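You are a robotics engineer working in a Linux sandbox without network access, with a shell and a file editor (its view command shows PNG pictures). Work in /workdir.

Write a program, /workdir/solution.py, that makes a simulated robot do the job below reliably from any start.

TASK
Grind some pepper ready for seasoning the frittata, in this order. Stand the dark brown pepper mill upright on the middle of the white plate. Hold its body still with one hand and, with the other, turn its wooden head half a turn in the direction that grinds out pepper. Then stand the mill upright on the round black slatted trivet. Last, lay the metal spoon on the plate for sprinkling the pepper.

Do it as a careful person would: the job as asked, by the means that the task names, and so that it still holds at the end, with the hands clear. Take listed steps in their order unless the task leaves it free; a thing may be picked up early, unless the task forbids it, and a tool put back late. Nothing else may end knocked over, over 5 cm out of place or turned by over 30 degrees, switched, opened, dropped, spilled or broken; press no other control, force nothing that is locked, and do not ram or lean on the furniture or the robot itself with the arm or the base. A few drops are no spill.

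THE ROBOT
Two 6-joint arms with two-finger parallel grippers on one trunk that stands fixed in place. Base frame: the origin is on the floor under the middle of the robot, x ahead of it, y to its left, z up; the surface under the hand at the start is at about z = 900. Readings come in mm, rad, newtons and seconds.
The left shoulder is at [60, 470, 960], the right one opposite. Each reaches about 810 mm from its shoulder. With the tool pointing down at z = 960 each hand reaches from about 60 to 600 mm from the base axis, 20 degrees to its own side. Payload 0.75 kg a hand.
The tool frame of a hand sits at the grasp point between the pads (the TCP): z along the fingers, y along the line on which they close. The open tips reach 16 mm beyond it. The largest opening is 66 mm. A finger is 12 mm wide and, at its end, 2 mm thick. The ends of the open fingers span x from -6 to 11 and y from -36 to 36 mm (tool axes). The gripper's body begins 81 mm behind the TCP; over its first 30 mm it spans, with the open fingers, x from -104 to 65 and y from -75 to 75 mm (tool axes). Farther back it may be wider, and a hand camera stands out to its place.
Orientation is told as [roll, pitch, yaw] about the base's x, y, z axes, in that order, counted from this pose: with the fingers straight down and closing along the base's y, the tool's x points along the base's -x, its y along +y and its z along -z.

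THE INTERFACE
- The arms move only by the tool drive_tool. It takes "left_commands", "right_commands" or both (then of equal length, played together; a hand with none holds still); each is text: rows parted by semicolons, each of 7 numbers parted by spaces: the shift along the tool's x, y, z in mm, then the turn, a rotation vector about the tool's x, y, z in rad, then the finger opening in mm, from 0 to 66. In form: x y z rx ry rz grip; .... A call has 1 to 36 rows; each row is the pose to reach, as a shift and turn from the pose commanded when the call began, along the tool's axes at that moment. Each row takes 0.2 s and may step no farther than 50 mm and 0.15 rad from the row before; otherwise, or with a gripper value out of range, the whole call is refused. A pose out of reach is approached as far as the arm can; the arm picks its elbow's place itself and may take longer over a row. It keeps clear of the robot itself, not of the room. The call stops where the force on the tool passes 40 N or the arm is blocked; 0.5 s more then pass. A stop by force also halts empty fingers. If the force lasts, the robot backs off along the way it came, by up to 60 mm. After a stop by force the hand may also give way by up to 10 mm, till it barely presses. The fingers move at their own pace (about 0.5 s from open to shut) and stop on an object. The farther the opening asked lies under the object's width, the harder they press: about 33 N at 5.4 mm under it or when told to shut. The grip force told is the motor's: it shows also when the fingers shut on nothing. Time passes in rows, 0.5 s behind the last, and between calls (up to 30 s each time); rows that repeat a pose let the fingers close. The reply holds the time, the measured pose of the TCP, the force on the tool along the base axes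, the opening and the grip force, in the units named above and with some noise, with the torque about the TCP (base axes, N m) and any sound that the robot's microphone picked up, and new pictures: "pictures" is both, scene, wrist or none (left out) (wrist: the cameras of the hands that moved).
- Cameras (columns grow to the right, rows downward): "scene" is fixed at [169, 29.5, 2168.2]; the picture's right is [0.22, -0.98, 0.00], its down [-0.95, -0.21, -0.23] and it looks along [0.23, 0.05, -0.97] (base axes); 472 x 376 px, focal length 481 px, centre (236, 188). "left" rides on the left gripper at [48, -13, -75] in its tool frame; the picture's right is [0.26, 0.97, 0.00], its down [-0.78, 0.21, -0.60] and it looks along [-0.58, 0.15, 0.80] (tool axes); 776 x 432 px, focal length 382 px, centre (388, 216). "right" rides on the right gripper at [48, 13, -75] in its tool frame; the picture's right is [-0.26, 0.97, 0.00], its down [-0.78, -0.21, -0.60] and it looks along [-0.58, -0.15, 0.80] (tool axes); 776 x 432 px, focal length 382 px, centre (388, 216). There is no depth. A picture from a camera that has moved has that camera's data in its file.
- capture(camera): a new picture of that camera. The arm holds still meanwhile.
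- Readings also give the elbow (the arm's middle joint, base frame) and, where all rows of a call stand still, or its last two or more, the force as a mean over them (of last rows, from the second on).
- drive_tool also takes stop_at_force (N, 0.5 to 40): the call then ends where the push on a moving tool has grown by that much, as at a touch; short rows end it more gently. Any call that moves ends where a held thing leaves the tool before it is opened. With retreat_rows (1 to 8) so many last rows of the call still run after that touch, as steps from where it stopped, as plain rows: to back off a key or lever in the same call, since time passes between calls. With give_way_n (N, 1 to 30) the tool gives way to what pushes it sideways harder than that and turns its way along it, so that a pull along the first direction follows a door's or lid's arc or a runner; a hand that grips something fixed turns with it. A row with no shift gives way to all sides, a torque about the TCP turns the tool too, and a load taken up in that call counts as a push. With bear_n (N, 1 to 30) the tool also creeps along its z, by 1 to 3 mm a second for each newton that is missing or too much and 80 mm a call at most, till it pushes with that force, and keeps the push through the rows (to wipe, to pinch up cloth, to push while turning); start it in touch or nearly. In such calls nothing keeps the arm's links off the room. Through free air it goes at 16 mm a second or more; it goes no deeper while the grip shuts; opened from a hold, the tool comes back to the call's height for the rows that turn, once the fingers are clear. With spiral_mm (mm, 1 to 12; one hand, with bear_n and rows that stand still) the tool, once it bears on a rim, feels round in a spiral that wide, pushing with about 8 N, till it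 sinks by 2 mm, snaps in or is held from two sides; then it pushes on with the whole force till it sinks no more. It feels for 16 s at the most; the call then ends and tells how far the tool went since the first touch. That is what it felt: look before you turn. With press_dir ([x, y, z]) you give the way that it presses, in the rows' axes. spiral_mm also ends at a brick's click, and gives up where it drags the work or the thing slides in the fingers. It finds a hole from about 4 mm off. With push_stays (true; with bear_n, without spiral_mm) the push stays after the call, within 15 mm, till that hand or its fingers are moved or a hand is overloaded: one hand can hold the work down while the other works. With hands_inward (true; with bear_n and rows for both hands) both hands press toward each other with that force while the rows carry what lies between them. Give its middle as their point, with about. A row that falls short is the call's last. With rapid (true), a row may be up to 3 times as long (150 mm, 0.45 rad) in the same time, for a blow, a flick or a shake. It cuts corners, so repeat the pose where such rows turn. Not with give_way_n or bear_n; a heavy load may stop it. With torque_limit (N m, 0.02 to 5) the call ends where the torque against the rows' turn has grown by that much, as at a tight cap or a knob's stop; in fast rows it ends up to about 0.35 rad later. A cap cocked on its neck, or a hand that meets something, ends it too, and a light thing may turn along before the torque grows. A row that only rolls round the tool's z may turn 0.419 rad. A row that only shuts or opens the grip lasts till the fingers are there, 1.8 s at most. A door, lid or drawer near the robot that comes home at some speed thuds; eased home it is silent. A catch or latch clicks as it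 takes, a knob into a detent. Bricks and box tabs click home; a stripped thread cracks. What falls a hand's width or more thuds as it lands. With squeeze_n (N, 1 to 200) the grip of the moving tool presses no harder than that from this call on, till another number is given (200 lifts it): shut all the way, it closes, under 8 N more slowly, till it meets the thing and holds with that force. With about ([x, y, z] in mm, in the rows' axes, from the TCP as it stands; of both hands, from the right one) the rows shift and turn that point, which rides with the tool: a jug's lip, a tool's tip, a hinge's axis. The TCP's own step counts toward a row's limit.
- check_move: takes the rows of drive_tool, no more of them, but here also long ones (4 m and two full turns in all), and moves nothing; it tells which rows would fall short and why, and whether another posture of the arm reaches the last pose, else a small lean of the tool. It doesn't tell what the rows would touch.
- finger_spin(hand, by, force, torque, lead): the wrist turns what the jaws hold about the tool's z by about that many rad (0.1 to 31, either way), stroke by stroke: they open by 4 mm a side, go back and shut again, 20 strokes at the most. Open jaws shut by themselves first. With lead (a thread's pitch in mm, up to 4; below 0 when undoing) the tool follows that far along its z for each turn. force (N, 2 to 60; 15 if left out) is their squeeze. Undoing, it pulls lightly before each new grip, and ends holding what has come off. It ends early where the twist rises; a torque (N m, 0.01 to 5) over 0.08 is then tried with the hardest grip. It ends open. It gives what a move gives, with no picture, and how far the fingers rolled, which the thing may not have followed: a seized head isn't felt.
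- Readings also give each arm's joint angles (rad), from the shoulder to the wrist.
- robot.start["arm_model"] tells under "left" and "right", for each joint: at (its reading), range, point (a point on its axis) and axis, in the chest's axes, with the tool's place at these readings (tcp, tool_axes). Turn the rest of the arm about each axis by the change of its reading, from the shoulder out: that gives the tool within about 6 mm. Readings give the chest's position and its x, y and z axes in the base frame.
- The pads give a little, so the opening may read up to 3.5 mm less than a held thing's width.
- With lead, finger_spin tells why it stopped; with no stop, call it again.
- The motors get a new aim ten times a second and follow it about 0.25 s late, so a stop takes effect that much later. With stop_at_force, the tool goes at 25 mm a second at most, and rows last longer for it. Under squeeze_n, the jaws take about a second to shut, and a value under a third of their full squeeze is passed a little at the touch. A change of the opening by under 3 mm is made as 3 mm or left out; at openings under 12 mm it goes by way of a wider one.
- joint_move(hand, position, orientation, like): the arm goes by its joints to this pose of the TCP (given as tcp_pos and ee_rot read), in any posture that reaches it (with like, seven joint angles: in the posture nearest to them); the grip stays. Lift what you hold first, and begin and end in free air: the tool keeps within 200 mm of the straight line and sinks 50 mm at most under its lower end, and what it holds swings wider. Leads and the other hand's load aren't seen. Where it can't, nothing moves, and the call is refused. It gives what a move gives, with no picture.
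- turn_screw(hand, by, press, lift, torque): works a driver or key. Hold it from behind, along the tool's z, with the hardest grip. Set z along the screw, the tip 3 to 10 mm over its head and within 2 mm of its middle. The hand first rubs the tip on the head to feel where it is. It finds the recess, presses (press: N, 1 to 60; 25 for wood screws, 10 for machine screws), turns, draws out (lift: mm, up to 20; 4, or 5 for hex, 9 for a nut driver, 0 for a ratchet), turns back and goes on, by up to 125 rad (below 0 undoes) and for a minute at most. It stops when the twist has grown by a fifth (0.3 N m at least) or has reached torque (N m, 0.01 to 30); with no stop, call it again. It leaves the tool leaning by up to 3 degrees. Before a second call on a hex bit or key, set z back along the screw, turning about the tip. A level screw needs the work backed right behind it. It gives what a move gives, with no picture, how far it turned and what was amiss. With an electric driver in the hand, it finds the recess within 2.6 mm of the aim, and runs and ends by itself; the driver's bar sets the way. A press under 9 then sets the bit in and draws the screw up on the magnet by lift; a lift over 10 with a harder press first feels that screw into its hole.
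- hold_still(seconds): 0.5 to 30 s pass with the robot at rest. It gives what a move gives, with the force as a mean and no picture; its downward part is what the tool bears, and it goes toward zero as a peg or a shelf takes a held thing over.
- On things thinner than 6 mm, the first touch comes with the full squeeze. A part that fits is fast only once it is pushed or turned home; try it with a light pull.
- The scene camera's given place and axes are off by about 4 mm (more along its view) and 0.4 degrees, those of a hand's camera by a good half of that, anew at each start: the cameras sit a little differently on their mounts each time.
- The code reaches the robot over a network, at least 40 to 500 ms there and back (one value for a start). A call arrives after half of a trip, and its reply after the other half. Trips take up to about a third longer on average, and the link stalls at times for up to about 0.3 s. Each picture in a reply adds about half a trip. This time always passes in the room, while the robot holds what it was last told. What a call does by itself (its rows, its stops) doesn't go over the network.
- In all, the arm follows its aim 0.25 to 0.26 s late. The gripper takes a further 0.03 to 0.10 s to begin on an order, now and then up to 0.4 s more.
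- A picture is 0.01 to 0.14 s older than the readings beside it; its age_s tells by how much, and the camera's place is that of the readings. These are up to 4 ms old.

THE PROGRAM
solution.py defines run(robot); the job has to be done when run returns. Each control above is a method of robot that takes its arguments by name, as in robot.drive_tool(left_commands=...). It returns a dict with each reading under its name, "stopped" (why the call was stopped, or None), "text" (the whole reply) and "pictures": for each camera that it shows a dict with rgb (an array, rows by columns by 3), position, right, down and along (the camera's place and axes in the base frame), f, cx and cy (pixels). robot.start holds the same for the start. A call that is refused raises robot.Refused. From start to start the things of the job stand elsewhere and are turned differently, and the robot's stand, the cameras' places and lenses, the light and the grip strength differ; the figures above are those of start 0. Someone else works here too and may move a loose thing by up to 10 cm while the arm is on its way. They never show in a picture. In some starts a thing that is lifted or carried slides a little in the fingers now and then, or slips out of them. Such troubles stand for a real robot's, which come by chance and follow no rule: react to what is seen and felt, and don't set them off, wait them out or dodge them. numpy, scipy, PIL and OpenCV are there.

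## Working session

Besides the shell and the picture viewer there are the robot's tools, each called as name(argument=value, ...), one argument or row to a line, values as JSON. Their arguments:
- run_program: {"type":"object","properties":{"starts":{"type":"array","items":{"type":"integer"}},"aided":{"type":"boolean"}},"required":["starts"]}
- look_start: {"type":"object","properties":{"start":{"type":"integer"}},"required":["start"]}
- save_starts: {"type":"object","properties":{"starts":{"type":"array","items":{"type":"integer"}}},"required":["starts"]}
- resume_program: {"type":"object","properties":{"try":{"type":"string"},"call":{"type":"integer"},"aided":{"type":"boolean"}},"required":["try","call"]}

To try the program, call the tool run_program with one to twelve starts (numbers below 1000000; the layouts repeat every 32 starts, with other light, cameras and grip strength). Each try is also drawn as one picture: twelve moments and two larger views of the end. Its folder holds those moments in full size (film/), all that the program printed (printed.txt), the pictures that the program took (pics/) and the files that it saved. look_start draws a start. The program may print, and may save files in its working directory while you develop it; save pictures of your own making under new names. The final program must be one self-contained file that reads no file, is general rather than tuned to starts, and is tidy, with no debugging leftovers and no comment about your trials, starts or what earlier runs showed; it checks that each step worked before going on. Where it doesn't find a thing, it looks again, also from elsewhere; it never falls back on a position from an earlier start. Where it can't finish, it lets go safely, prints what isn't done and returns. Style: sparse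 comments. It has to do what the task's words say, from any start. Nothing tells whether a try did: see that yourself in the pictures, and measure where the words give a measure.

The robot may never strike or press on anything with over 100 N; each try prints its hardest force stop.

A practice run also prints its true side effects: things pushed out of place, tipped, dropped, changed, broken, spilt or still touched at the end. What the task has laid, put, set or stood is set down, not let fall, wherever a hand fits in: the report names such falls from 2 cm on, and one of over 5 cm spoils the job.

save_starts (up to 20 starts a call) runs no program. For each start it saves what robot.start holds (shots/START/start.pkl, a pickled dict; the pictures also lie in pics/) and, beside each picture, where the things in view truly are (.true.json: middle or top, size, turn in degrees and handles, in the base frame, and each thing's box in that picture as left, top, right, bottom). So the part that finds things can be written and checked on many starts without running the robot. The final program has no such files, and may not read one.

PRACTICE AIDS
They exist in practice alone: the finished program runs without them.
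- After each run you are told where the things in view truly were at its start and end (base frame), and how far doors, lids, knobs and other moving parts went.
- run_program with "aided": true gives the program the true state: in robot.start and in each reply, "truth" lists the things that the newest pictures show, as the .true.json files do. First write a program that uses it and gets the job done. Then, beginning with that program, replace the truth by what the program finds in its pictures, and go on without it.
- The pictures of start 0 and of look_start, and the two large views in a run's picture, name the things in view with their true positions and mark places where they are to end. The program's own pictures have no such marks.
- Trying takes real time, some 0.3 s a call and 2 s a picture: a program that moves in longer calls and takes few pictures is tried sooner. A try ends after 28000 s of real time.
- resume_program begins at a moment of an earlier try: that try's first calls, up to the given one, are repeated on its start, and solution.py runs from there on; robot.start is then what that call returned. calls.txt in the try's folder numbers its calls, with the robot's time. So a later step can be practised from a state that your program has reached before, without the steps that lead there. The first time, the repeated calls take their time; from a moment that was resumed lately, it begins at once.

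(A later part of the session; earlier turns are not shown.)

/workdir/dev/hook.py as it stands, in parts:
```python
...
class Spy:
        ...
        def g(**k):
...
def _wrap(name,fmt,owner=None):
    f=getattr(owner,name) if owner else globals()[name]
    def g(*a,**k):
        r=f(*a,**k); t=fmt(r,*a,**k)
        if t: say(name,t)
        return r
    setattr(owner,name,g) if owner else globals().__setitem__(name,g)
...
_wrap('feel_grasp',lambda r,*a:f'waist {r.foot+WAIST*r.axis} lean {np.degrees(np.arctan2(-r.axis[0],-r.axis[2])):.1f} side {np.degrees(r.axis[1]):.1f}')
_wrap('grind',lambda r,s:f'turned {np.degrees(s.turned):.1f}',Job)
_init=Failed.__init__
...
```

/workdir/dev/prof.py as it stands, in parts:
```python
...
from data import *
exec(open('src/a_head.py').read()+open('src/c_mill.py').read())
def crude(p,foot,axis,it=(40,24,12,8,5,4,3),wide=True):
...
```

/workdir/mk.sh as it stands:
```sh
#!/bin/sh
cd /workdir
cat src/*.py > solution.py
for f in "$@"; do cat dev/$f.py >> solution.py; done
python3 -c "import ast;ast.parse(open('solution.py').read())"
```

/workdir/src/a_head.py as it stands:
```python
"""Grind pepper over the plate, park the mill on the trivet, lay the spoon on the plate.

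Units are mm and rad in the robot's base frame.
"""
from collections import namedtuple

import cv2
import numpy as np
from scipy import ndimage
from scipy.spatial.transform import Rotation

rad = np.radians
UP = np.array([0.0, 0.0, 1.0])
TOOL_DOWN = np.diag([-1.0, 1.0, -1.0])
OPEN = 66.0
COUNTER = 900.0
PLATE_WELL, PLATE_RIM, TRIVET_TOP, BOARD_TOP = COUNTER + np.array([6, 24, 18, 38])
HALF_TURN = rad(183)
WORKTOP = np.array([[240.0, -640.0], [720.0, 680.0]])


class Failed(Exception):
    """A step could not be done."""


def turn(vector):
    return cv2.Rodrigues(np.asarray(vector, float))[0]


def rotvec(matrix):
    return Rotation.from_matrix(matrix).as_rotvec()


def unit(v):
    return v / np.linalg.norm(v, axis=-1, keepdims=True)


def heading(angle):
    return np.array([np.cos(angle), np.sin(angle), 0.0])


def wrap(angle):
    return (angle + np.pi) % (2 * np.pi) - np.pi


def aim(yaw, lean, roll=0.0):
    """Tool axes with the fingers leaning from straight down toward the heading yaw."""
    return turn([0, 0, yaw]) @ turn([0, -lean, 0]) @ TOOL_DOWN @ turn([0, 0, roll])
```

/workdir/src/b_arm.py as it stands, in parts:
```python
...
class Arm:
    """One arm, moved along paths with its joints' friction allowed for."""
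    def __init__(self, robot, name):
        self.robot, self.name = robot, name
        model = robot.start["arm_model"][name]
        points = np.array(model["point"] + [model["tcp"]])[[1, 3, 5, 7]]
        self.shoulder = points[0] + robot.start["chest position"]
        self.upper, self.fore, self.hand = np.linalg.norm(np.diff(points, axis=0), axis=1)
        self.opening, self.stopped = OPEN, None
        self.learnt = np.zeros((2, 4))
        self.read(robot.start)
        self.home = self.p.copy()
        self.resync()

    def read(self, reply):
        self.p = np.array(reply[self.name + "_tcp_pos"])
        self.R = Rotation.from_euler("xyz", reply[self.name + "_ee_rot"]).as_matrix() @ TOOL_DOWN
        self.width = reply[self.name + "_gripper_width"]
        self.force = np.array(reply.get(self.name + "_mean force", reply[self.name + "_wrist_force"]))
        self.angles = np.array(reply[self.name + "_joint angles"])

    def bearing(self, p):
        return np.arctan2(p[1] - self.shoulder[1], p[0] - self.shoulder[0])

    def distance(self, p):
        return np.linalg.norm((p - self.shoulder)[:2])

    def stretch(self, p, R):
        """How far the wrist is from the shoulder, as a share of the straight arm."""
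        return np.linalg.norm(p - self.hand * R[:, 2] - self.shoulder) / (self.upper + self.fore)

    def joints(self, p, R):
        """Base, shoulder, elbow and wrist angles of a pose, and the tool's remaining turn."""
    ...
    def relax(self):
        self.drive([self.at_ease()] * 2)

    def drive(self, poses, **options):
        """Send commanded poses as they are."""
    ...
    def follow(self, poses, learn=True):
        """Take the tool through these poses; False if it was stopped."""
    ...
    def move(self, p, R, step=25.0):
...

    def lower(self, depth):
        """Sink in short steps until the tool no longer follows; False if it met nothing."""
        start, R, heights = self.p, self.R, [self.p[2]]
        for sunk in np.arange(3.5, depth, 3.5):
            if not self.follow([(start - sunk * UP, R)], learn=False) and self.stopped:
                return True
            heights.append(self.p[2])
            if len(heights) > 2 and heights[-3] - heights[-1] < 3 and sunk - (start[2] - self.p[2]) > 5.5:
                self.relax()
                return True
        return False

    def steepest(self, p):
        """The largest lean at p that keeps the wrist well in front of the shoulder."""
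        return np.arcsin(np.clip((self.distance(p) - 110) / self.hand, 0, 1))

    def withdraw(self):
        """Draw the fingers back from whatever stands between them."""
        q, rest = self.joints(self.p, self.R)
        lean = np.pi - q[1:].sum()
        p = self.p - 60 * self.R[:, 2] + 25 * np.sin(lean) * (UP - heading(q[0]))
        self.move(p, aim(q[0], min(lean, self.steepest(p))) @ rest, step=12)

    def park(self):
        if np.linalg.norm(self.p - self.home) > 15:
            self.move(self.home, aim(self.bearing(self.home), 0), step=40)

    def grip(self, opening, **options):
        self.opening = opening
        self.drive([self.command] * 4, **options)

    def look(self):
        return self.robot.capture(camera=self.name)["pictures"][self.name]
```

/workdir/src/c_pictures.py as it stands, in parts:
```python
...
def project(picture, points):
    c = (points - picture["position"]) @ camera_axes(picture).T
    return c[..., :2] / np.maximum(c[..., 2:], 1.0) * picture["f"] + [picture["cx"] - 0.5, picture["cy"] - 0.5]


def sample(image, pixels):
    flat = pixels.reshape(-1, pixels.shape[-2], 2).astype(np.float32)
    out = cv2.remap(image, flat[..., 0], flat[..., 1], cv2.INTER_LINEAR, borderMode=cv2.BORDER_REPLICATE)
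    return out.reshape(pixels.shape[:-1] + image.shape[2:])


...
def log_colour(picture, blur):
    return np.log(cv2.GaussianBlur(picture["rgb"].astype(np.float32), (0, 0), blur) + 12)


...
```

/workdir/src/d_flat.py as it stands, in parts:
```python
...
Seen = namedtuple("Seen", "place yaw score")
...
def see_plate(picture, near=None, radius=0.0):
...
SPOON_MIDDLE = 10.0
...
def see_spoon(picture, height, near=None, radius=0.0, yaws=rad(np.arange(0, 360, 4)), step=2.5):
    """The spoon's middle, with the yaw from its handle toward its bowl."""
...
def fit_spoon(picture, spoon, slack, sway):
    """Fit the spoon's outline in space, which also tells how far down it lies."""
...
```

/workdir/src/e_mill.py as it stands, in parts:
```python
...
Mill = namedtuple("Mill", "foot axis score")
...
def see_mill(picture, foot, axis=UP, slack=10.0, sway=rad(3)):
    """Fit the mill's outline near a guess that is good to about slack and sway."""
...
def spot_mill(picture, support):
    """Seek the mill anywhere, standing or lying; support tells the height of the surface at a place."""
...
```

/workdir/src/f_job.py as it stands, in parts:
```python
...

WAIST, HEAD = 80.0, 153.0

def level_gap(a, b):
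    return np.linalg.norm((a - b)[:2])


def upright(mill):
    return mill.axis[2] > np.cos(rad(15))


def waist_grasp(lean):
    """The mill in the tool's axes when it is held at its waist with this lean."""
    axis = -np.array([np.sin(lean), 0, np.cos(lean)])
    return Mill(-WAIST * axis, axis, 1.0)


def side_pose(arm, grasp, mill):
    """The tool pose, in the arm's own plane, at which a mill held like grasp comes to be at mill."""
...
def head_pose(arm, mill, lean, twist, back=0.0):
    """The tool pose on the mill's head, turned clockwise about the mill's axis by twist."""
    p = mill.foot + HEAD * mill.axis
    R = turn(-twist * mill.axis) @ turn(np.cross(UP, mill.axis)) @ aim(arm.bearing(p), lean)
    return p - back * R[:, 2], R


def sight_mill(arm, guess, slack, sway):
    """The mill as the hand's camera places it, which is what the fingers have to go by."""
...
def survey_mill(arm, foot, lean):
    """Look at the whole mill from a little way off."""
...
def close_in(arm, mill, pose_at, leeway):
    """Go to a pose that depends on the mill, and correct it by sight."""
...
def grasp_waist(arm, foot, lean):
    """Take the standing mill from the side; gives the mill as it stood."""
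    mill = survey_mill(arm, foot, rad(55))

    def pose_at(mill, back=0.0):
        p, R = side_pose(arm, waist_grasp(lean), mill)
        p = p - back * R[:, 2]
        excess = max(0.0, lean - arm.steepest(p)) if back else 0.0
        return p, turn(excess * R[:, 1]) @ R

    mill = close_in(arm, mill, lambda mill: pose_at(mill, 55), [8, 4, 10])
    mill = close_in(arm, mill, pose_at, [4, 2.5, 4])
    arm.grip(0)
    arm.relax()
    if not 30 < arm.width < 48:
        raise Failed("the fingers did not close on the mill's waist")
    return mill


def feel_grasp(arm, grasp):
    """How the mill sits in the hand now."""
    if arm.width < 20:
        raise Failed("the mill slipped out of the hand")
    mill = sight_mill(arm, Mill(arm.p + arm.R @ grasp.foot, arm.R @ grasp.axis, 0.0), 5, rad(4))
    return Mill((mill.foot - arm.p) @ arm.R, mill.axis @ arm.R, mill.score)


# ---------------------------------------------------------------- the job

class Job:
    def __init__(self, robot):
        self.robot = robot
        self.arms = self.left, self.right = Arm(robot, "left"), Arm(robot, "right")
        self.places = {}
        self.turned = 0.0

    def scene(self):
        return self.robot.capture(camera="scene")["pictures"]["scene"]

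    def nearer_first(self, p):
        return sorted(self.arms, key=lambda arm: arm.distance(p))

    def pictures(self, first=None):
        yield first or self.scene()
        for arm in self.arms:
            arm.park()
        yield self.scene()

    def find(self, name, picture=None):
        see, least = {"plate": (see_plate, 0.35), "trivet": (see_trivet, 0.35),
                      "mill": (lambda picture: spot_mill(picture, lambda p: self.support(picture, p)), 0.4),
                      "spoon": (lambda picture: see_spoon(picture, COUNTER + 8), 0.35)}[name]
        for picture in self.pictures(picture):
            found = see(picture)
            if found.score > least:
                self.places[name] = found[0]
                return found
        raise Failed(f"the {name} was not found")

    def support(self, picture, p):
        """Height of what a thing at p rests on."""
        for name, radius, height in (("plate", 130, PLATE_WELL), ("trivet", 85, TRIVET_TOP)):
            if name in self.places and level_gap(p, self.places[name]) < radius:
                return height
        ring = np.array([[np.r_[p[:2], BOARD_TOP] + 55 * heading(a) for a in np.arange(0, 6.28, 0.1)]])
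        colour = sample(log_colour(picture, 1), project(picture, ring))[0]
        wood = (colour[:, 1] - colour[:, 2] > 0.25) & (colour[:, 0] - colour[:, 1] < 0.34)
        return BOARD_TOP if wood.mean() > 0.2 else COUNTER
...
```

View /workdir/view/a.png

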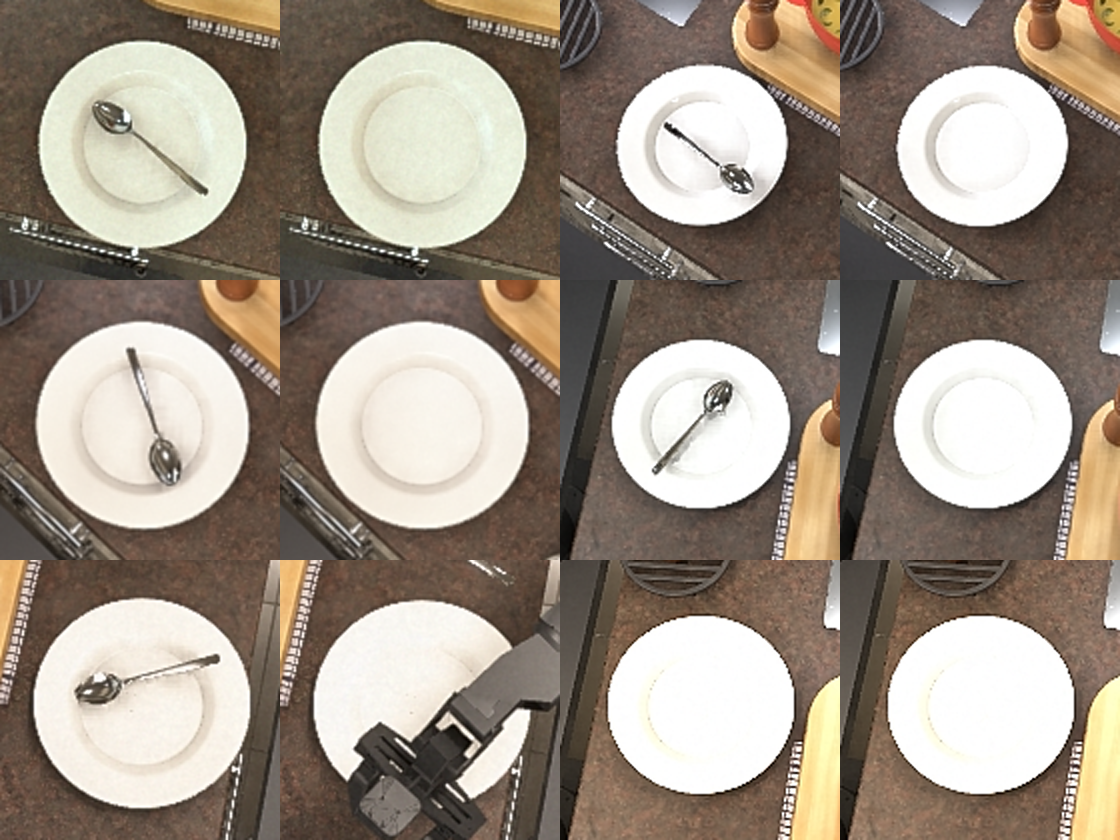

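```bash
cd /workdir && python3 - <<'EOF'
import re
def sub(f,a,b):
    s=open(f).read(); assert s.count(a)==1,(f,a,s.count(a)); open(f,'w').write(s.replace(a,b))
sub('src/a_head.py','HALF_TURN = rad(183)\n','HALF_TURN = rad(183)\nSTRETCH = 0.935  # a straighter arm reads its own friction as a collision\n')
s=open('src/b_arm.py').read()
i=s.index('    def lower('); j=s.index('    def steepest(')
s=s[:i]+'''    def lower(self, depth, step=3.5):
        """Sink in short steps until the tool no longer follows; False if it met nothing."""
        heights = [self.p[2]]
        self.follow([(self.p - step * UP, self.R)], learn=False)
        p, R = self.command
        for sunk in np.arange(step, depth, step):
            heights.append(self.p[2])
            behind = sunk - (heights[0] - heights[-1])
            if self.stopped:
                return True
            if len(heights) > 2 and heights[-3] - heights[-1] < 2.5 and behind > 5.5:
                self.drive([(p + (step + behind - sunk) * UP, R)] * 2)
                return True
            self.drive([(p - sunk * UP, R)] * 3)
        return False

    def lean_for(self, poses_at, least, most):
        """The smallest lean at which all the poses are within easy reach."""
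        leans = np.arange(least, most, rad(1))
        return next((a for a in leans if max(self.stretch(*pose) for pose in poses_at(a)) < STRETCH), most)

'''+s[j:]
i=s.index('    def park('); j=s.index('    def grip(')
s=s[:i]+'''    def parked(self):
        return np.linalg.norm(self.p - self.home) < 60

    def park(self):
        """Rise over everything on the counter, then go home."""
        if not self.parked():
            q, rest = self.joints(self.p, self.R)
            over = np.r_[(0.65 * self.p + 0.35 * self.home)[:2], self.home[2] - 30]
            self.move(over, aim(self.bearing(over), min(np.pi - q[1:].sum(), self.steepest(over))) @ rest, step=30)
            self.move(self.home, aim(0, 0), step=40)

'''+s[j:]
s=s.replace('''        self.read(robot.start)
        self.home = self.p.copy()
''','''        self.home = self.shoulder + [235, 0, 230]
        self.read(robot.start)
''').replace('self.opening, self.stopped = OPEN, None','self.opening, self.stopped, self.laden = OPEN, None, False')
s=s.replace('''    def grip(self, opening, **options):
        self.opening = opening
        self.drive([self.command] * 4, **options)
''','''    def grip(self, squeeze=200):
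        self.opening = 0.0
        self.drive([self.command] * 6, squeeze_n=squeeze)

    def release(self, opening=OPEN):
        self.opening, self.laden = opening, False
        self.drive([self.command] * 4)
''')
open('src/b_arm.py','w').write(s)

s=open('src/f_job.py').read()
i=s.index('# ---------------------------------------------------------------- the job')
mill=s[:i].replace('WAIST, HEAD = 80.0, 153.0','WAIST, HEAD = 80.0, 154.0').replace('arm.grip(0)','arm.grip()')
i=mill.index('def feel_grasp')
mill=mill[:i]+'''def feel_grasp(arm, grasp):
    """How the mill sits in the hand now."""
    if arm.width < 20:
        raise Failed("the mill slipped out of the hand")
    mill = sight_mill(arm, Mill(arm.p + arm.R @ grasp.foot, arm.R @ grasp.axis, 0.0), 5, rad(4))
    return Mill((mill.foot - arm.p) @ arm.R, mill.axis @ arm.R, mill.score)


def twist_head(arm, mill, stroke):
    """Grip the head and turn it clockwise about the mill's axis; gives how far the hand went."""
    arm.grip()
    arm.relax()
    if not 44 < arm.width < 57:
        raise Failed("the fingers did not close on the mill's head")
    p, R = arm.p, arm.R
    head = mill.foot + HEAD * mill.axis
    head = head + R[:, 1] * ((p - head) @ R[:, 1])
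    swings = [turn(-angle * mill.axis) for angle in np.linspace(0, stroke, 16)[1:]]
    arm.follow([(head + S @ (p - head), S @ R) for S in swings], learn=False)
    turned = -rotvec(arm.R @ R.T) @ mill.axis
    arm.relax()
    arm.release()
    return turned


# ---------------------------------------------------------------- handling the spoon

SPOON_GRIP, SPOON_SQUEEZE = 3.0, 14


def sight_spoon(arm, guess, slack):
    picture = arm.look()
    if slack > 8:
        guess = see_spoon(picture, guess.place[2], guess.place, 45, guess.yaw + rad(np.arange(-12, 13, 2)), 1.5)
    spoon = fit_spoon(picture, guess, slack, rad(2.5))
    if spoon.score < 0.45:
        raise Failed("the spoon is not where it was")
    return spoon


def spoon_pose(spoon, flip, lean):
    """The tool pose with the finger tips on either side of the handle's arch."""
    R = aim(spoon.yaw + flip, lean)
    return spoon.place + SPOON_GRIP * heading(spoon.yaw) + 2 * UP - 7 * R[:, 2], R


def grasp_spoon(arm, spoon, flip, lean):
    """Take the spoon, leaning along it; gives the spoon as it lay."""
    yaw = spoon.yaw + flip
    arm.move(spoon.place - (100 if flip else 40) * heading(yaw) + 55 * UP, aim(yaw, lean))
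    spoon = sight_spoon(arm, spoon, 6)
    arm.opening = 32.0
    for _ in range(3):
        p, R = spoon_pose(spoon, flip, lean)
        arm.move(p + 18 * UP, R, step=10)
        spoon = sight_spoon(arm, spoon, 3)
        if np.all(abs((spoon_pose(spoon, flip, 0)[0] - arm.p + 25 * UP - 7 * R[:, 2]) @ aim(yaw, 0)) < [7, 3, 12]):
            break
    if not arm.lower(45):
        raise Failed("the fingers did not get down to the spoon")
    arm.grip(SPOON_SQUEEZE)
    if not 0.8 < arm.width < 16:
        raise Failed("the fingers did not close on the spoon's handle")
    return spoon


'''
open('src/f_job.py','w').write(mill)
open('src/g_job.py','w').write('''# ---------------------------------------------------------------- the job

class Job:
    def __init__(self, robot):
        self.robot = robot
        self.arms = Arm(robot, "left"), Arm(robot, "right")
        self.places = {}
        self.turned = 0.0

    def scene(self):
        return self.robot.capture(camera="scene")["pictures"]["scene"]

    def pictures(self, first=None):
        yield first or self.scene()
        for arm in self.arms:
            arm.park()
        yield self.scene()

    def find(self, name, picture=None):
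        see, least = {"plate": (see_plate, 0.35), "trivet": (see_trivet, 0.35),
                      "mill": (lambda picture: spot_mill(picture, lambda p: self.support(picture, p)), 0.4),
                      "spoon": (self.spot_spoon, 0.4)}[name]
        for picture in self.pictures(picture):
            found = see(picture)
            if found.score > least:
                self.places[name] = found[0]
                return found
        raise Failed(f"the {name} was not found")

    def spot_spoon(self, picture):
        on_plate = see_spoon(picture, PLATE_WELL + 14, self.places["plate"], 130)
        on_counter = see_spoon(picture, COUNTER + SPOON_MIDDLE)
        return on_plate if on_plate.score > max(0.5, on_counter.score) else on_counter

    def support(self, picture, p):
        """Height of what a thing at p rests on."""
        for name, radius, height in (("plate", 130, PLATE_WELL), ("trivet", 85, TRIVET_TOP)):
            if name in self.places and level_gap(p, self.places[name]) < radius:
                return height
        ring = np.array([[np.r_[p[:2], BOARD_TOP] + 55 * heading(a) for a in np.arange(0, 6.28, 0.1)]])
        colour = sample(log_colour(picture, 1), project(picture, ring))[0]
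        wood = (colour[:, 1] - colour[:, 2] > 0.25) & (colour[:, 0] - colour[:, 1] < 0.34)
        return BOARD_TOP if wood.mean() > 0.2 else COUNTER

    def arm_for(self, *places):
        """The arm that reaches these places best, with the other one out of its way."""
        arm, other = sorted(self.arms, key=lambda arm: max(arm.distance(p) for p in places))
        other.park()
        return arm

    def stand_mill(self, name):
        """Stand the mill on the middle of the plate or the trivet, unless it is there."""
        for _ in range(4):
            picture = self.scene()
            goal = self.find(name, picture).place
            mill = self.find("mill", picture)
            if upright(mill) and level_gap(mill.foot, goal) < {"plate": 14, "trivet": 25}[name]:
                return
            self.carry_mill(self.arm_for(mill.foot, goal), mill, name)
        raise Failed(f"the mill would not stand on the {name}")

    def carry_mill(self, arm, mill, name):
        see, height = {"plate": (see_plate, PLATE_WELL), "trivet": (see_trivet, TRIVET_TOP)}[name]
        goal = self.places[name]
        high = max(mill.foot[2] + 30, PLATE_RIM + 32)
        lean = arm.lean_for(lambda a: [(np.r_[p[:2], high + WAIST], aim(arm.bearing(p), a)) for p in (mill.foot, goal)],
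                            rad(62), rad(76))
        stood = grasp_waist(arm, mill.foot, lean)
        grasp = feel_grasp(arm, waist_grasp(lean))

        # The arm's own errors turn with it about its shoulder.
        def go(foot, step):
            swing = turn([0, 0, arm.bearing(foot) - arm.bearing(mill.foot)])
            there = Mill(foot + swing @ (stood.foot - mill.foot), swing @ stood.axis, 0.0)
            arm.move(*side_pose(arm, grasp, there), step)

        arm.laden = True
        arm.move(arm.p + 14 * UP, arm.R, step=5)
        go(np.r_[mill.foot[:2] + 30 * unit(goal - mill.foot)[:2], high], 10)
        grasp = feel_grasp(arm, grasp)
        foot = np.r_[goal[:2], high]
        for _ in range(4):
            go(foot, 18)
            grasp = feel_grasp(arm, grasp)
            picture = self.scene()
            seen = see(picture, goal, 130)
            if seen.score > 0.2:
                goal = self.places[name] = seen.place
            hanging = see_mill(picture, foot, UP, np.array([12, 12, 0]), rad(2))
            miss = goal - (hanging.foot if hanging.score > 0.35 else foot)
            foot[:2] += miss[:2]
            if np.linalg.norm(miss[:2]) < 15:
                break
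        go(np.r_[foot[:2], height + 14], 8)
        if not arm.lower(45):
            raise Failed(f"the mill did not come to rest on the {name}")
        arm.release()
        arm.withdraw()
        survey_mill(arm, np.r_[goal[:2], height], rad(40))

    def grind(self):
        self.stand_mill("plate")
        foot = self.places["mill"]
        turner, holder = sorted(self.arms, key=lambda arm: arm.distance(foot))
        survey = survey_mill(turner, foot, rad(20))
        grasp_waist(holder, foot, rad(78))
        mill = sight_mill(turner, survey, 5, rad(2))
        swing = HALF_TURN / 4
        lean = turner.lean_for(lambda a: [head_pose(turner, mill, a, twist, 40) for twist in (-swing, swing)], 0, rad(40))
        mill = close_in(turner, mill, lambda mill: head_pose(turner, mill, lean, -swing, 45), [4, 3, 10])
        for _ in range(5):
            left = HALF_TURN - self.turned
            stroke = left / np.ceil(left / (2.1 * swing))
            mill = close_in(turner, mill, lambda mill: head_pose(turner, mill, lean, -stroke / 2), [2.5, 2, 3])
            self.turned += twist_head(turner, mill, stroke)
            if HALF_TURN - self.turned < rad(5):
                return self.clear()
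            turner.follow([head_pose(turner, mill, lean, twist) for twist in np.linspace(stroke, 0, 10) - stroke / 2])
        raise Failed("the head did not go round")

    def lay_spoon(self):
        """Lay the spoon on the plate, unless it is there."""
        for _ in range(4):
            self.clear()
            picture = self.scene()
            plate = self.find("plate", picture).place
            spoon = self.find("spoon", picture)
            if level_gap(spoon.place, plate) < 45:
                return
            self.carry_spoon(self.arms[1], spoon, plate)
        raise Failed("the spoon would not lie on the plate")

    def carry_spoon(self, arm, spoon, plate):
        flip = np.pi * (np.cos(spoon.yaw - arm.bearing(spoon.place)) < 0)
        yaw = spoon.yaw + flip
        arm.move(spoon.place - 95 * heading(yaw) + 120 * UP, aim(yaw, rad(10)))
        lay = sight_spoon(arm, spoon, 10)

        def over(plate, lean, height):
            yaw = arm.bearing(plate)
            error = turn([0, 0, yaw - arm.bearing(spoon.place)]) @ (lay.place - spoon.place)
            place = np.r_[(plate - 8 * heading(yaw))[:2], COUNTER + SPOON_MIDDLE + height] + error
            return spoon_pose(Seen(place, yaw + flip, 0.0), flip, lean)

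        lean = arm.lean_for(lambda a: [over(plate, a, 42)], rad(10), rad(45))
        lay = grasp_spoon(arm, lay, flip, lean)
        arm.laden = True
        arm.move(arm.p + 44 * UP, arm.R, step=10)
        arm.move(*over(plate, lean, 44), step=18)
        seen = see_plate(self.scene(), plate, 130)
        arm.move(*over(seen.place if seen.score > 0.2 else plate, lean, 32), step=10)
        if not arm.lower(50):
            raise Failed("the spoon did not come to rest on the plate")
        arm.release(32.0)

    def clear(self):
        """Set down what the hands hold and take them out of the way, the upper one first."""
        for arm in sorted(self.arms, key=lambda arm: -arm.p[2]):
            if arm.laden and arm.width > 0.8:
                arm.lower(100)
            if arm.opening == 0:
                arm.release()
            if not arm.parked():
                arm.withdraw()
                arm.opening = OPEN
                arm.park()

    def attempt(self, step):
        for _ in range(5):
            try:
                step()
                return True
            except Failed as why:
                print(f"Setback: {why}.")
                self.clear()
        return False


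def run(robot):
    job = Job(robot)
    steps = {"grinding pepper onto the plate": job.grind,
             "standing the mill on the trivet": lambda: job.stand_mill("trivet"),
             "laying the spoon on the plate": job.lay_spoon}
    for name, step in list(steps.items()):
        if not job.attempt(step):
            break
        del steps[name]
    print("Not done: " + ", ".join(steps) + "." if steps else "Done.")
''')
s=open('dev/hook.py').read()
s=s.replace("_wrap('grind',","_wrap('fit_spoon',lambda r,p,g,*a:f'{r.score:.2f} {r.place} d {r.place-g.place} {np.degrees(r.yaw):.0f}')\n_wrap('twist_head',lambda r,s,*a:f'{np.degrees(r):.1f} F {s.force.round()}')\n_wrap('grind',")
open('dev/hook.py','w').write(s)
EOF
mv src/f_job.py src/f_hands.py; ./mk.sh hook
```

```text
(no output)
```

run_program(
  starts=[5,9,10,14],
  aided=true,
)

```text
start 5: the program ran to its end; ended at 532 s after 308 calls; force stops 1, the hardest at 40 N; side effects: none; picture: runs/014_start5/film.png
truly, at the start (base frame, mm): pepper mill middle [592.0, 68.0, 1001.0], turned -90.0 degrees; dinner plate middle [371.0, 34.0, 912.0], turned -8.0 degrees; pepper mill head middle [592.0, 68.0, 1090.0], turned to 0.0 degrees (shut 0.0, open 360.0); trivet top [380.0, 341.0, 918.0], turned -129.0 degrees; spoon middle [399.0, -264.0, 909.0], turned 130.0 degrees; trivet middle [380.0, 341.0, 909.0], turned -129.0 degrees; salt mill head middle [630.0, -510.0, 1052.0], turned to 0.0 degrees (shut 0.0, open 360.0); oven temperature dial middle [219.0, 530.0, 796.0], turned to 0.0 degrees (shut 0.0, open 260.0); salt mill middle [630.0, -510.0, 963.0], turned -90.0 degrees; back left burner knob middle [598.0, 308.0, 917.0], turned to 0.0 degrees (shut 0.0, open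 180.0)
truly, at the end (base frame, mm): pepper mill middle [379.0, 339.0, 981.0], turned -63.0 degrees; dinner plate middle [371.0, 29.0, 912.0], turned -7.0 degrees; pepper mill head middle [379.0, 339.0, 1070.0], turned to 185.0 degrees (shut 0.0, open 360.0); trivet top [380.0, 341.0, 918.0], turned -129.0 degrees; spoon middle [371.0, 39.0, 921.0], turned -133.0 degrees; pepper mill nut middle [379.0, 339.0, 1102.0], turned to 0.0 degrees (shut 0.0, open 180.0); trivet middle [380.0, 341.0, 909.0], turned -129.0 degrees; salt mill nut middle [630.0, -510.0, 1084.0], turned to 0.0 degrees (shut 0.0, open 180.0); salt mill head middle [630.0, -510.0, 1052.0], turned to 0.0 degrees (shut 0.0, open 360.0); oven temperature dial middle [219.0, 530.0, 796.0], turned to 0.0 degrees (shut 0.0, open 260.0); salt mill middle [630.0, -510.0, 963.0], turned -90.0 degrees; back left burner knob middle [598.0, 308.0, 917.0], turned to 0.0 degrees (shut 0.0, open 180.0)
truly, parts that move: pepper mill head turns from 0 (shut) to 360 (open) degrees: 0 at the start, 0 to 185 on the way, 185 at the end; salt mill head turns from 0 (shut) to 360 (open) degrees: 0 at the start, 0 to 0 on the way, 0 at the end; oven temperature dial turns from 0 (shut) to 260 (open) degrees: 0 at the start, 0 to 0 on the way, 0 at the end; back left burner knob turns from 0 (shut) to 180 (open) degrees: 0 at the start, 0 to 0 on the way, 0 at the end; pepper mill nut turns from 0 (shut) to 180 (open) degrees: 0 at the start, 0 to 0 on the way, 0 at the end; front left burner knob turns from 0 (shut) to 180 (open) degrees: 0 at the start, 0 to 0 on the way, 0 at the end; top drawer unit drawer slides from 0 (shut) to 475 (open) mm: 0 at the start, 0 to 0 on the way, 0 at the end; back middle burner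 knob turns from 0 (shut) to 180 (open) degrees: 0 at the start, 0 to 0 on the way, 0 at the end
Setback: the mill is not where it was.
Setback: the hand could not be lined up with the mill.
Setback: the mill is not where it was.
Setback: the left arm stopped: stopped in row 4 (left hand): the force on the tool passed its limit at 40 N (the readings are from after the stop) (hand on the other arm); the commanded pose is now the measured one.
Done.

start 9: the program ran to its end; ended at 234 s after 144 calls; force stops 0; side effects: none; picture: runs/014_start9/film.png
truly, at the start (base frame, mm): pepper mill middle [592.0, 168.0, 1001.0], turned -90.0 degrees; dinner plate middle [385.0, 150.0, 912.0], turned -90.0 degrees; pepper mill head middle [592.0, 168.0, 1090.0], turned to 0.0 degrees (shut 0.0, open 360.0); trivet top [303.0, 401.0, 918.0], turned 5.0 degrees; spoon middle [417.0, -182.0, 909.0], turned 149.0 degrees; trivet middle [303.0, 401.0, 909.0], turned 5.0 degrees; salt mill nut middle [630.0, -410.0, 1084.0], turned to 0.0 degrees (shut 0.0, open 180.0); salt mill head middle [630.0, -410.0, 1052.0], turned to 0.0 degrees (shut 0.0, open 360.0); back left burner knob middle [598.0, 408.0, 917.0], turned to 0.0 degrees (shut 0.0, open 180.0); salt mill middle [630.0, -410.0, 963.0], turned -90.0 degrees; pepper mill nut middle [592.0, 168.0, 1122.0], turned to 0.0 degrees (shut 0.0, open 180.0); front left burner knob middle [658.0, 408.0, 917.0], turned to 0.0 degrees (shut 0.0, open 180.0)
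truly, at the end (base frame, mm): pepper mill middle [300.0, 401.0, 981.0], turned -77.0 degrees; dinner plate middle [385.0, 150.0, 912.0], turned -90.0 degrees; pepper mill head middle [300.0, 401.0, 1070.0], turned to 182.3 degrees (shut 0.0, open 360.0); trivet top [303.0, 401.0, 918.0], turned 5.0 degrees; spoon middle [383.0, 135.0, 921.0], turned -118.0 degrees; pepper mill nut middle [300.0, 401.0, 1102.0], turned to 0.0 degrees (shut 0.0, open 180.0); trivet middle [303.0, 401.0, 909.0], turned 5.0 degrees; salt mill nut middle [630.0, -410.0, 1084.0], turned to 0.0 degrees (shut 0.0, open 180.0); salt mill head middle [630.0, -410.0, 1052.0], turned to 0.0 degrees (shut 0.0, open 360.0); back left burner knob middle [598.0, 408.0, 917.0], turned to 0.0 degrees (shut 0.0, open 180.0); salt mill middle [630.0, -410.0, 963.0], turned -90.0 degrees
truly, parts that move: pepper mill head turns from 0 (shut) to 360 (open) degrees: 0 at the start, 0 to 182.3 on the way, 182.3 at the end; salt mill nut turns from 0 (shut) to 180 (open) degrees: 0 at the start, 0 to 0 on the way, 0 at the end; salt mill head turns from 0 (shut) to 360 (open) degrees: 0 at the start, 0 to 0 on the way, 0 at the end; back left burner knob turns from 0 (shut) to 180 (open) degrees: 0 at the start, 0 to 0 on the way, 0 at the end; pepper mill nut turns from 0 (shut) to 180 (open) degrees: 0 at the start, 0 to 0 on the way, 0 at the end; front left burner knob turns from 0 (shut) to 180 (open) degrees: 0 at the start, 0 to 0 on the way, 0 at the end; back middle burner knob turns from 0 (shut) to 180 (open) degrees: 0 at the start, 0 to 0 on the way, 0 at the end; top drawer unit drawer slides from 0 (shut) to 475 (open) mm: 0 at the start, 0 to 0 on the way, 0 at the end
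Done.

start 10: the program ran to its end; ended at 274 s after 154 calls; force stops 0; side effects: none; picture: runs/014_start10/film.png
truly, at the start (base frame, mm): pepper mill middle [592.0, 68.0, 1001.0], turned -90.0 degrees; dinner plate middle [385.0, 50.0, 912.0], turned -90.0 degrees; pepper mill head middle [592.0, 68.0, 1090.0], turned to 0.0 degrees (shut 0.0, open 360.0); trivet top [341.0, 319.0, 918.0], turned 0.0 degrees; spoon middle [374.0, -217.0, 909.0], turned -136.0 degrees; trivet middle [341.0, 319.0, 909.0], turned 0.0 degrees; salt mill nut middle [630.0, -510.0, 1084.0], turned to 0.0 degrees (shut 0.0, open 180.0); salt mill head middle [630.0, -510.0, 1052.0], turned to 0.0 degrees (shut 0.0, open 360.0); oven temperature dial middle [219.0, 530.0, 796.0], turned to 0.0 degrees (shut 0.0, open 260.0); salt mill middle [630.0, -510.0, 963.0], turned -90.0 degrees; back left burner knob middle [598.0, 308.0, 917.0], turned to 0.0 degrees (shut 0.0, open 180.0)
truly, at the end (base frame, mm): pepper mill middle [341.0, 323.0, 981.0], turned -81.0 degrees; dinner plate middle [386.0, 50.0, 912.0], turned -90.0 degrees; pepper mill head middle [341.0, 323.0, 1070.0], turned to 181.7 degrees (shut 0.0, open 360.0); trivet top [341.0, 319.0, 918.0], turned 0.0 degrees; spoon middle [378.0, 50.0, 922.0], turned -134.0 degrees; pepper mill nut middle [341.0, 323.0, 1102.0], turned to 0.0 degrees (shut 0.0, open 180.0); trivet middle [341.0, 319.0, 909.0], turned 0.0 degrees; salt mill nut middle [630.0, -510.0, 1084.0], turned to 0.0 degrees (shut 0.0, open 180.0); salt mill head middle [630.0, -510.0, 1052.0], turned to 0.0 degrees (shut 0.0, open 360.0); oven temperature dial middle [219.0, 530.0, 796.0], turned to 0.0 degrees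 (shut 0.0, open 260.0); salt mill middle [630.0, -510.0, 963.0], turned -90.0 degrees; back left burner knob middle [598.0, 308.0, 917.0], turned to 0.0 degrees (shut 0.0, open 180.0)
truly, parts that move: pepper mill head turns from 0 (shut) to 360 (open) degrees: 0 at the start, 0 to 181.7 on the way, 181.7 at the end; salt mill nut turns from 0 (shut) to 180 (open) degrees: 0 at the start, 0 to 0 on the way, 0 at the end; salt mill head turns from 0 (shut) to 360 (open) degrees: 0 at the start, 0 to 0 on the way, 0 at the end; oven temperature dial turns from 0 (shut) to 260 (open) degrees: 0 at the start, 0 to 0 on the way, 0 at the end; back left burner knob turns from 0 (shut) to 180 (open) degrees: 0 at the start, 0 to 0 on the way, 0 at the end; front left burner knob turns from 0 (shut) to 180 (open) degrees: 0 at the start, 0 to 0 on the way, 0 at the end; top drawer unit drawer slides from 0 (shut) to 475 (open) mm: 0 at the start, 0 to 0 on the way, 0 at the end; back middle burner knob turns from 0 (shut) to 180 (open) degrees: 0 at the start, 0 to 0 on the way, 0 at the end
Setback: the spoon is not where it was.
Done.

start 14: the program ran to its end; ended at 299 s after 179 calls; force stops 0; side effects: none; picture: runs/014_start14/film.png
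truly, at the start (base frame, mm): pepper mill middle [592.0, -132.0, 1001.0], turned -90.0 degrees; dinner plate middle [385.0, -150.0, 912.0], turned -90.0 degrees; pepper mill head middle [592.0, -132.0, 1090.0], turned to 0.0 degrees (shut 0.0, open 360.0); trivet top [438.0, 176.0, 918.0], turned 103.0 degrees; spoon middle [309.0, -380.0, 909.0], turned 47.0 degrees; oven temperature dial middle [219.0, 330.0, 796.0], turned to 0.0 degrees (shut 0.0, open 260.0); trivet middle [438.0, 176.0, 909.0], turned 103.0 degrees; salt mill head middle [630.0, -710.0, 1052.0], turned to 0.0 degrees (shut 0.0, open 360.0); table fork middle [679.0, -348.0, 1028.0], turned 63.0 degrees; courgette slice middle [638.0, -253.0, 984.0], turned -23.0 degrees; courgette slice middle [664.0, -283.0, 984.0], turned 156.0 degrees; pepper mill nut middle [592.0, -132.0, 1122.0], turned to 0.0 degrees (shut 0.0, open 180.0); front middle burner cap middle [675.0, 550.0, 924.0], turned -90.0 degrees
truly, at the end (base frame, mm): pepper mill middle [374.0, -151.0, 969.0], turned -78.0 degrees; dinner plate middle [385.0, -150.0, 912.0], turned -90.0 degrees; pepper mill head middle [374.0, -151.0, 1058.0], turned to 0.1 degrees (shut 0.0, open 360.0); trivet top [438.0, 176.0, 918.0], turned 103.0 degrees; spoon middle [309.0, -380.0, 909.0], turned 47.0 degrees; pepper mill nut middle [374.0, -151.0, 1090.0], turned to 0.0 degrees (shut 0.0, open 180.0); salt mill nut middle [630.0, -710.0, 1084.0], turned to 0.0 degrees (shut 0.0, open 180.0); oven temperature dial middle [219.0, 330.0, 796.0], turned to 0.0 degrees (shut 0.0, open 260.0); trivet middle [438.0, 176.0, 909.0], turned 103.0 degrees; salt mill head middle [630.0, -710.0, 1052.0], turned to 0.0 degrees (shut 0.0, open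 360.0); table fork middle [679.0, -348.0, 1028.0], turned 63.0 degrees
truly, parts that move: pepper mill head turns from 0 (shut) to 360 (open) degrees: 0 at the start, 0 to 0.1 on the way, 0.1 at the end; oven temperature dial turns from 0 (shut) to 260 (open) degrees: 0 at the start, 0 to 0 on the way, 0 at the end; salt mill head turns from 0 (shut) to 360 (open) degrees: 0 at the start, 0 to 0 on the way, 0 at the end; pepper mill nut turns from 0 (shut) to 180 (open) degrees: 0 at the start, 0 to 0 on the way, 0 at the end; top drawer unit drawer slides from 0 (shut) to 475 (open) mm: 0 at the start, 0 to 0 on the way, 0 at the end; back left burner knob turns from 0 (shut) to 180 (open) degrees: 0 at the start, 0 to 0 on the way, 0 at the end; front left burner knob turns from 0 (shut) to 180 (open) degrees: 0 at the start, 0 to 0 on the way, 0 at the end; second drawer unit drawer slides from 0 (shut) to 475 (open) mm: 0 at the start, 0 to 0 on the way, 0 at the end
Setback: the mill is not where it was.
Setback: the mill is not where it was.
Setback: the mill is not where it was.
Setback: the mill is not where it was.
Setback: the mill is not where it was.
Not done: grinding pepper onto the plate, standing the mill on the trivet, laying the spoon on the plate.
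```

```bash
cd /workdir && cat > dev/tr.sh <<'EOF'
#!/bin/sh
# trace lines around failures: tr.sh run [before]
grep -B${2:-6} -A1 "FAILED\|STOPPED\|REFUSED" /workdir/runs/$1/trace.txt | cut -c1-175
EOF
chmod +x dev/tr.sh; dev/tr.sh 014_start5 7; echo ======; dev/tr.sh 014_start10 5; echo =====; dev/tr.sh 014_start14 9 | head -26
```

```text
[54] see_mill wrist 0.55 foot [367.8  26.  913. ] d [ 0.9  1.5 -0.8] axis [-2.   0.1]
[55] move left [ 362.5   26.3 1066.9] err [ 3.   2.  -5.6] [0.7 0.3 0.5] lean 25 st 0.93 w 65.6 F [1. 2. 6.]
[56]    TRUE pepper mill head [368.0, 35.0, 1058.0] now 0.0
[56]    TRUE pepper mill nut [368.0, 35.0, 1090.0] now 0.0
[56] see_mill wrist 0.45 foot [368.6  26.7 912.2] d [ 0.8  0.7 -0.7] axis [-2.9  0.1]
[56] see_mill wrist 0.45 foot [368.1  26.9 912.3] d [ 0.2  0.9 -0.7] axis [-2.6 -0. ]
[56] see_mill wrist 0.43 foot [368.   26.7 912.3] d [ 0.2  0.7 -0.7] axis [-2.6  0.1]
[56] FAILED the mill is not where it was
[57] move left [ 337.8   37.2 1122.2] err [-0.8  0.4  1.6] [-0.2  0.3  0.2] lean 25 st 0.95 w 66.0 F [ 2. -2. -7.]
--
[84] move left [ 364.2   26.1 1066.9] err [-0.7  1.5  9.8] [-1.4 -0.3  0.6] lean 25 st 0.93 w 65.6 F [-2.  6. 14.]
[85]    TRUE pepper mill [369.0, 35.0, 969.0] tilt 0 yaw -108.0
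[85]    TRUE pepper mill head [369.0, 35.0, 1058.0] now 0.0
[85]    TRUE pepper mill nut [369.0, 35.0, 1090.0] now 0.0
[85] see_mill wrist 0.51 foot [367.4  26.6 912.7] d [-0.7 -0.1 -0.2] axis [-1.7  0. ]
[86] move left [ 362.7   26.7 1066.7] err [ 1.8  0.3 10. ] [-1.4 -0.4  0.6] lean 26 st 0.92 w 65.2 F [ 5. -8. 27.]
[87] see_mill wrist 0.53 foot [367.9  27.  912.8] d [0.5 0.5 0. ] axis [-1.9 -0.2]
[87] FAILED the hand could not be lined up with the mill
[88] move left [ 335.1   38.9 1137.9] err [-1.5  0.6  3.6] [-0.2  0.2 -0.1] lean 26 st 0.95 w 66.0 F [ 2. -2. -7.]
--
[119] move left [ 363.1   25.5 1066.8] err [ 3.7  2.4 -8.3] [0.8 0.2 0.6] lean 26 st 0.93 w 65.6 F [ 2. -1. 11.]
[120]    TRUE pepper mill [368.0, 35.0, 969.0] tilt 0 yaw -108.0
[120]    TRUE pepper mill head [369.0, 35.0, 1058.0] now 0.0
[120]    TRUE pepper mill nut [369.0, 34.0, 1090.0] now 0.0
[120] see_mill wrist 0.44 foot [367.9  26.6 911.9] d [-0.4 -0.6 -1.1] axis [-2.5 -0.2]
[120] see_mill wrist 0.44 foot [368.1  26.9 912. ] d [-0.2 -0.3 -0.9] axis [-2.6 -0.3]
[120] see_mill wrist 0.43 foot [367.9  26.7 911.8] d [-0.4 -0.6 -1.1] axis [-2.5 -0.2]
[120] FAILED the mill is not where it was
[121] move left [ 338.3   36.1 1118.9] err [-1.1 -0.4 -0. ] [-0.2  0.2 -0.1] lean 25 st 0.95 w 66.0 F [ 2. -2. -7.]
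--
[157] see_mill wrist 0.52 foot [375.1  24.6 914. ] d [ 7.6 -3.2  1.6] axis [-1.8 -2.7]
[158] move left [ 370.2   17.2 1067.7] err [-1.7  2.2 -0. ] [ 1.2  0.6 -1.7] lean 26 st 0.95 w 64.0 F [-17.  32.  -9.]
[159]    TRUE pepper mill [385.0, 25.0, 972.0] tilt 5 yaw -111.0
[159]    TRUE pepper mill head [390.0, 18.0, 1060.0] now 92.1
[159]    TRUE pepper mill nut [392.0, 16.0, 1092.0] now 0.0
[159] see_mill wrist 0.30 foot [380.6  22.8 913.8] d [ 5.5 -1.8 -0.2] axis [-1.7 -3.9]
[159] see_mill wrist 0.51 foot [383.2  20.6 914.9] d [ 8.1 -4.   0.9] axis [-0.  -4.4]
[160] STOPPED drive_tool stopped in row 4 (left hand): the force on the tool passed its limit at 40 N (the readings are from after the stop) (hand on the other arm); the comma
[161] FAILED the left arm stopped: stopped in row 4 (left hand): the force on the tool passed its limit at 40 N (the readings are from after the stop) (hand on the other arm);
[162] move left [ 356.1   15.7 1133.8] err [-6.6  4.7 -8.3] [-0.7 -0.1 -0.4] lean 24 st 1.02 w 66.0 F [ 3. -5. -5.]
======
[110] see_spoon 0.79 [ 373.9 -221.6  910. ] 228
[110] fit_spoon 0.87 [ 372.3 -223.   912.7] d [-1.6 -1.4  2.7] -133
[111] move right [ 303.8 -295.9  967.7] err [ 0.6 -1.2  0.3] [ 0.1 -0.3  0. ] lean 18 st 0.51 w 65.9 F [10.  9.  3.]
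[112]    TRUE spoon [361.0, -162.0, 909.0] tilt 14 yaw -133.0
[112] fit_spoon 0.10 [ 369.2 -223.   909.7] d [-3.1  0.1 -3. ] -132
[112] FAILED the spoon is not where it was
[113] move right [ 285.  -314.8 1032.6] err [-0.6 -1.7  1.4] [ 0.1 -0.3 -0.1] lean 18 st 0.56 w 65.9 F [ 0.  2. -9.]
=====
[51] move right [ 377.1 -147.5 1104. ] err [0.8 1.8 1.4] [ 0.3 -0.1  0. ] lean 2 st 0.94 w 65.9 F [17. 16.  9.]
[52]    TRUE pepper mill [380.0, -146.0, 969.0] tilt 0 yaw -76.0
[52]    TRUE pepper mill head [380.0, -146.0, 1058.0] now 0.0
[52]    TRUE pepper mill nut [380.0, -147.0, 1090.0] now 0.0
[52] see_mill wrist 0.57 foot [ 371.4 -140.8  904.7] d [-0.9 -0.4 -0.5] axis [ 1.5 -2.2]
[53] move right [ 375.4 -146.7 1058.6] err [0.7 0.4 3.3] [ 0.5 -0.4 -0.3] lean 3 st 0.89 w 65.9 F [17. 16.  8.]
[54] see_mill wrist 0.46 foot [ 372.5 -141.3  904. ] d [ 1.  -0.5 -0.7] axis [ 1.7 -2.1]
[54] see_mill wrist 0.47 foot [ 372.5 -141.4  904. ] d [ 1.  -0.6 -0.7] axis [ 1.7 -2.1]
[54] see_mill wrist 0.45 foot [ 372.5 -141.4  904. ] d [ 1.1 -0.7 -0.7] axis [ 1.7 -2.1]
[54] FAILED the mill is not where it was
[55] move right [ 376.9 -149.4 1122.3] err [ 0.   0.5 -0.1] [ 0.2 -0.2  0. ] lean 3 st 0.95 w 65.9 F [-16. -15. -14.]
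--
[79] see_mill wrist 0.48 foot [ 371.3 -141.9  903.6] d [ 0.8 -0.7 -1.2] axis [ 1.  -2.2]
[79] see_mill wrist 0.49 foot [ 371.3 -141.9  903.5] d [ 0.9 -0.7 -1.3] axis [ 1.  -2.2]
[80] move right [ 373.9 -147.9 1057.4] err [-1.4 -1.5  3.2] [ 0.2 -0.3  0.1] lean 2 st 0.89 w 65.9 F [-7. -6. -2.]
[81] see_mill wrist 0.48 foot [ 371.2 -141.9  903.6] d [-0.1  0.   0. ] axis [ 1.  -2.2]
[81] see_mill wrist 0.49 foot [ 371.2 -142.   903.5] d [-0.1 -0.1  0. ] axis [ 1.  -2.2]
[82] move right [ 373.9 -147.9 1057.4] err [-0.3 -0.1 -1.2] [-0.2  0.1  0.1] lean 2 st 0.89 w 65.9 F [-12. -12.  -7.]
[83] see_mill wrist 0.46 foot [ 371.3 -141.9  903.4] d [ 0.2  0.1 -0.2] axis [ 1.  -2.3]
[83] see_mill wrist 0.48 foot [ 371.2 -142.   903.4] d [ 0.   0.  -0.2] axis [ 1.  -2.2]
[83] see_mill wrist 0.44 foot [ 371.3 -142.   903.3] d [ 0.1  0.  -0.3] axis [ 1.  -2.2]
[83] FAILED the mill is not where it was
[84] move right [ 374.6 -150.2 1116.4] err [ 1.4 -0.4 -2.3] [-0.1 -0.   0.2] lean 2 st 0.94 w 65.9 F [-16. -15. -13.]
--
[107] move right [ 369.7 -151.1 1104. ] err [-0.6  2.5 -1.3] [-0.   0.1  0.4] lean 7 st 0.91 w 65.9 F [17. 16. 11.]
[108] see_mill wrist 0.65 foot [ 365.7 -140.   904.8] d [-1.1 -0.6 -0.6] axis [ 1.1 -2.5]
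```

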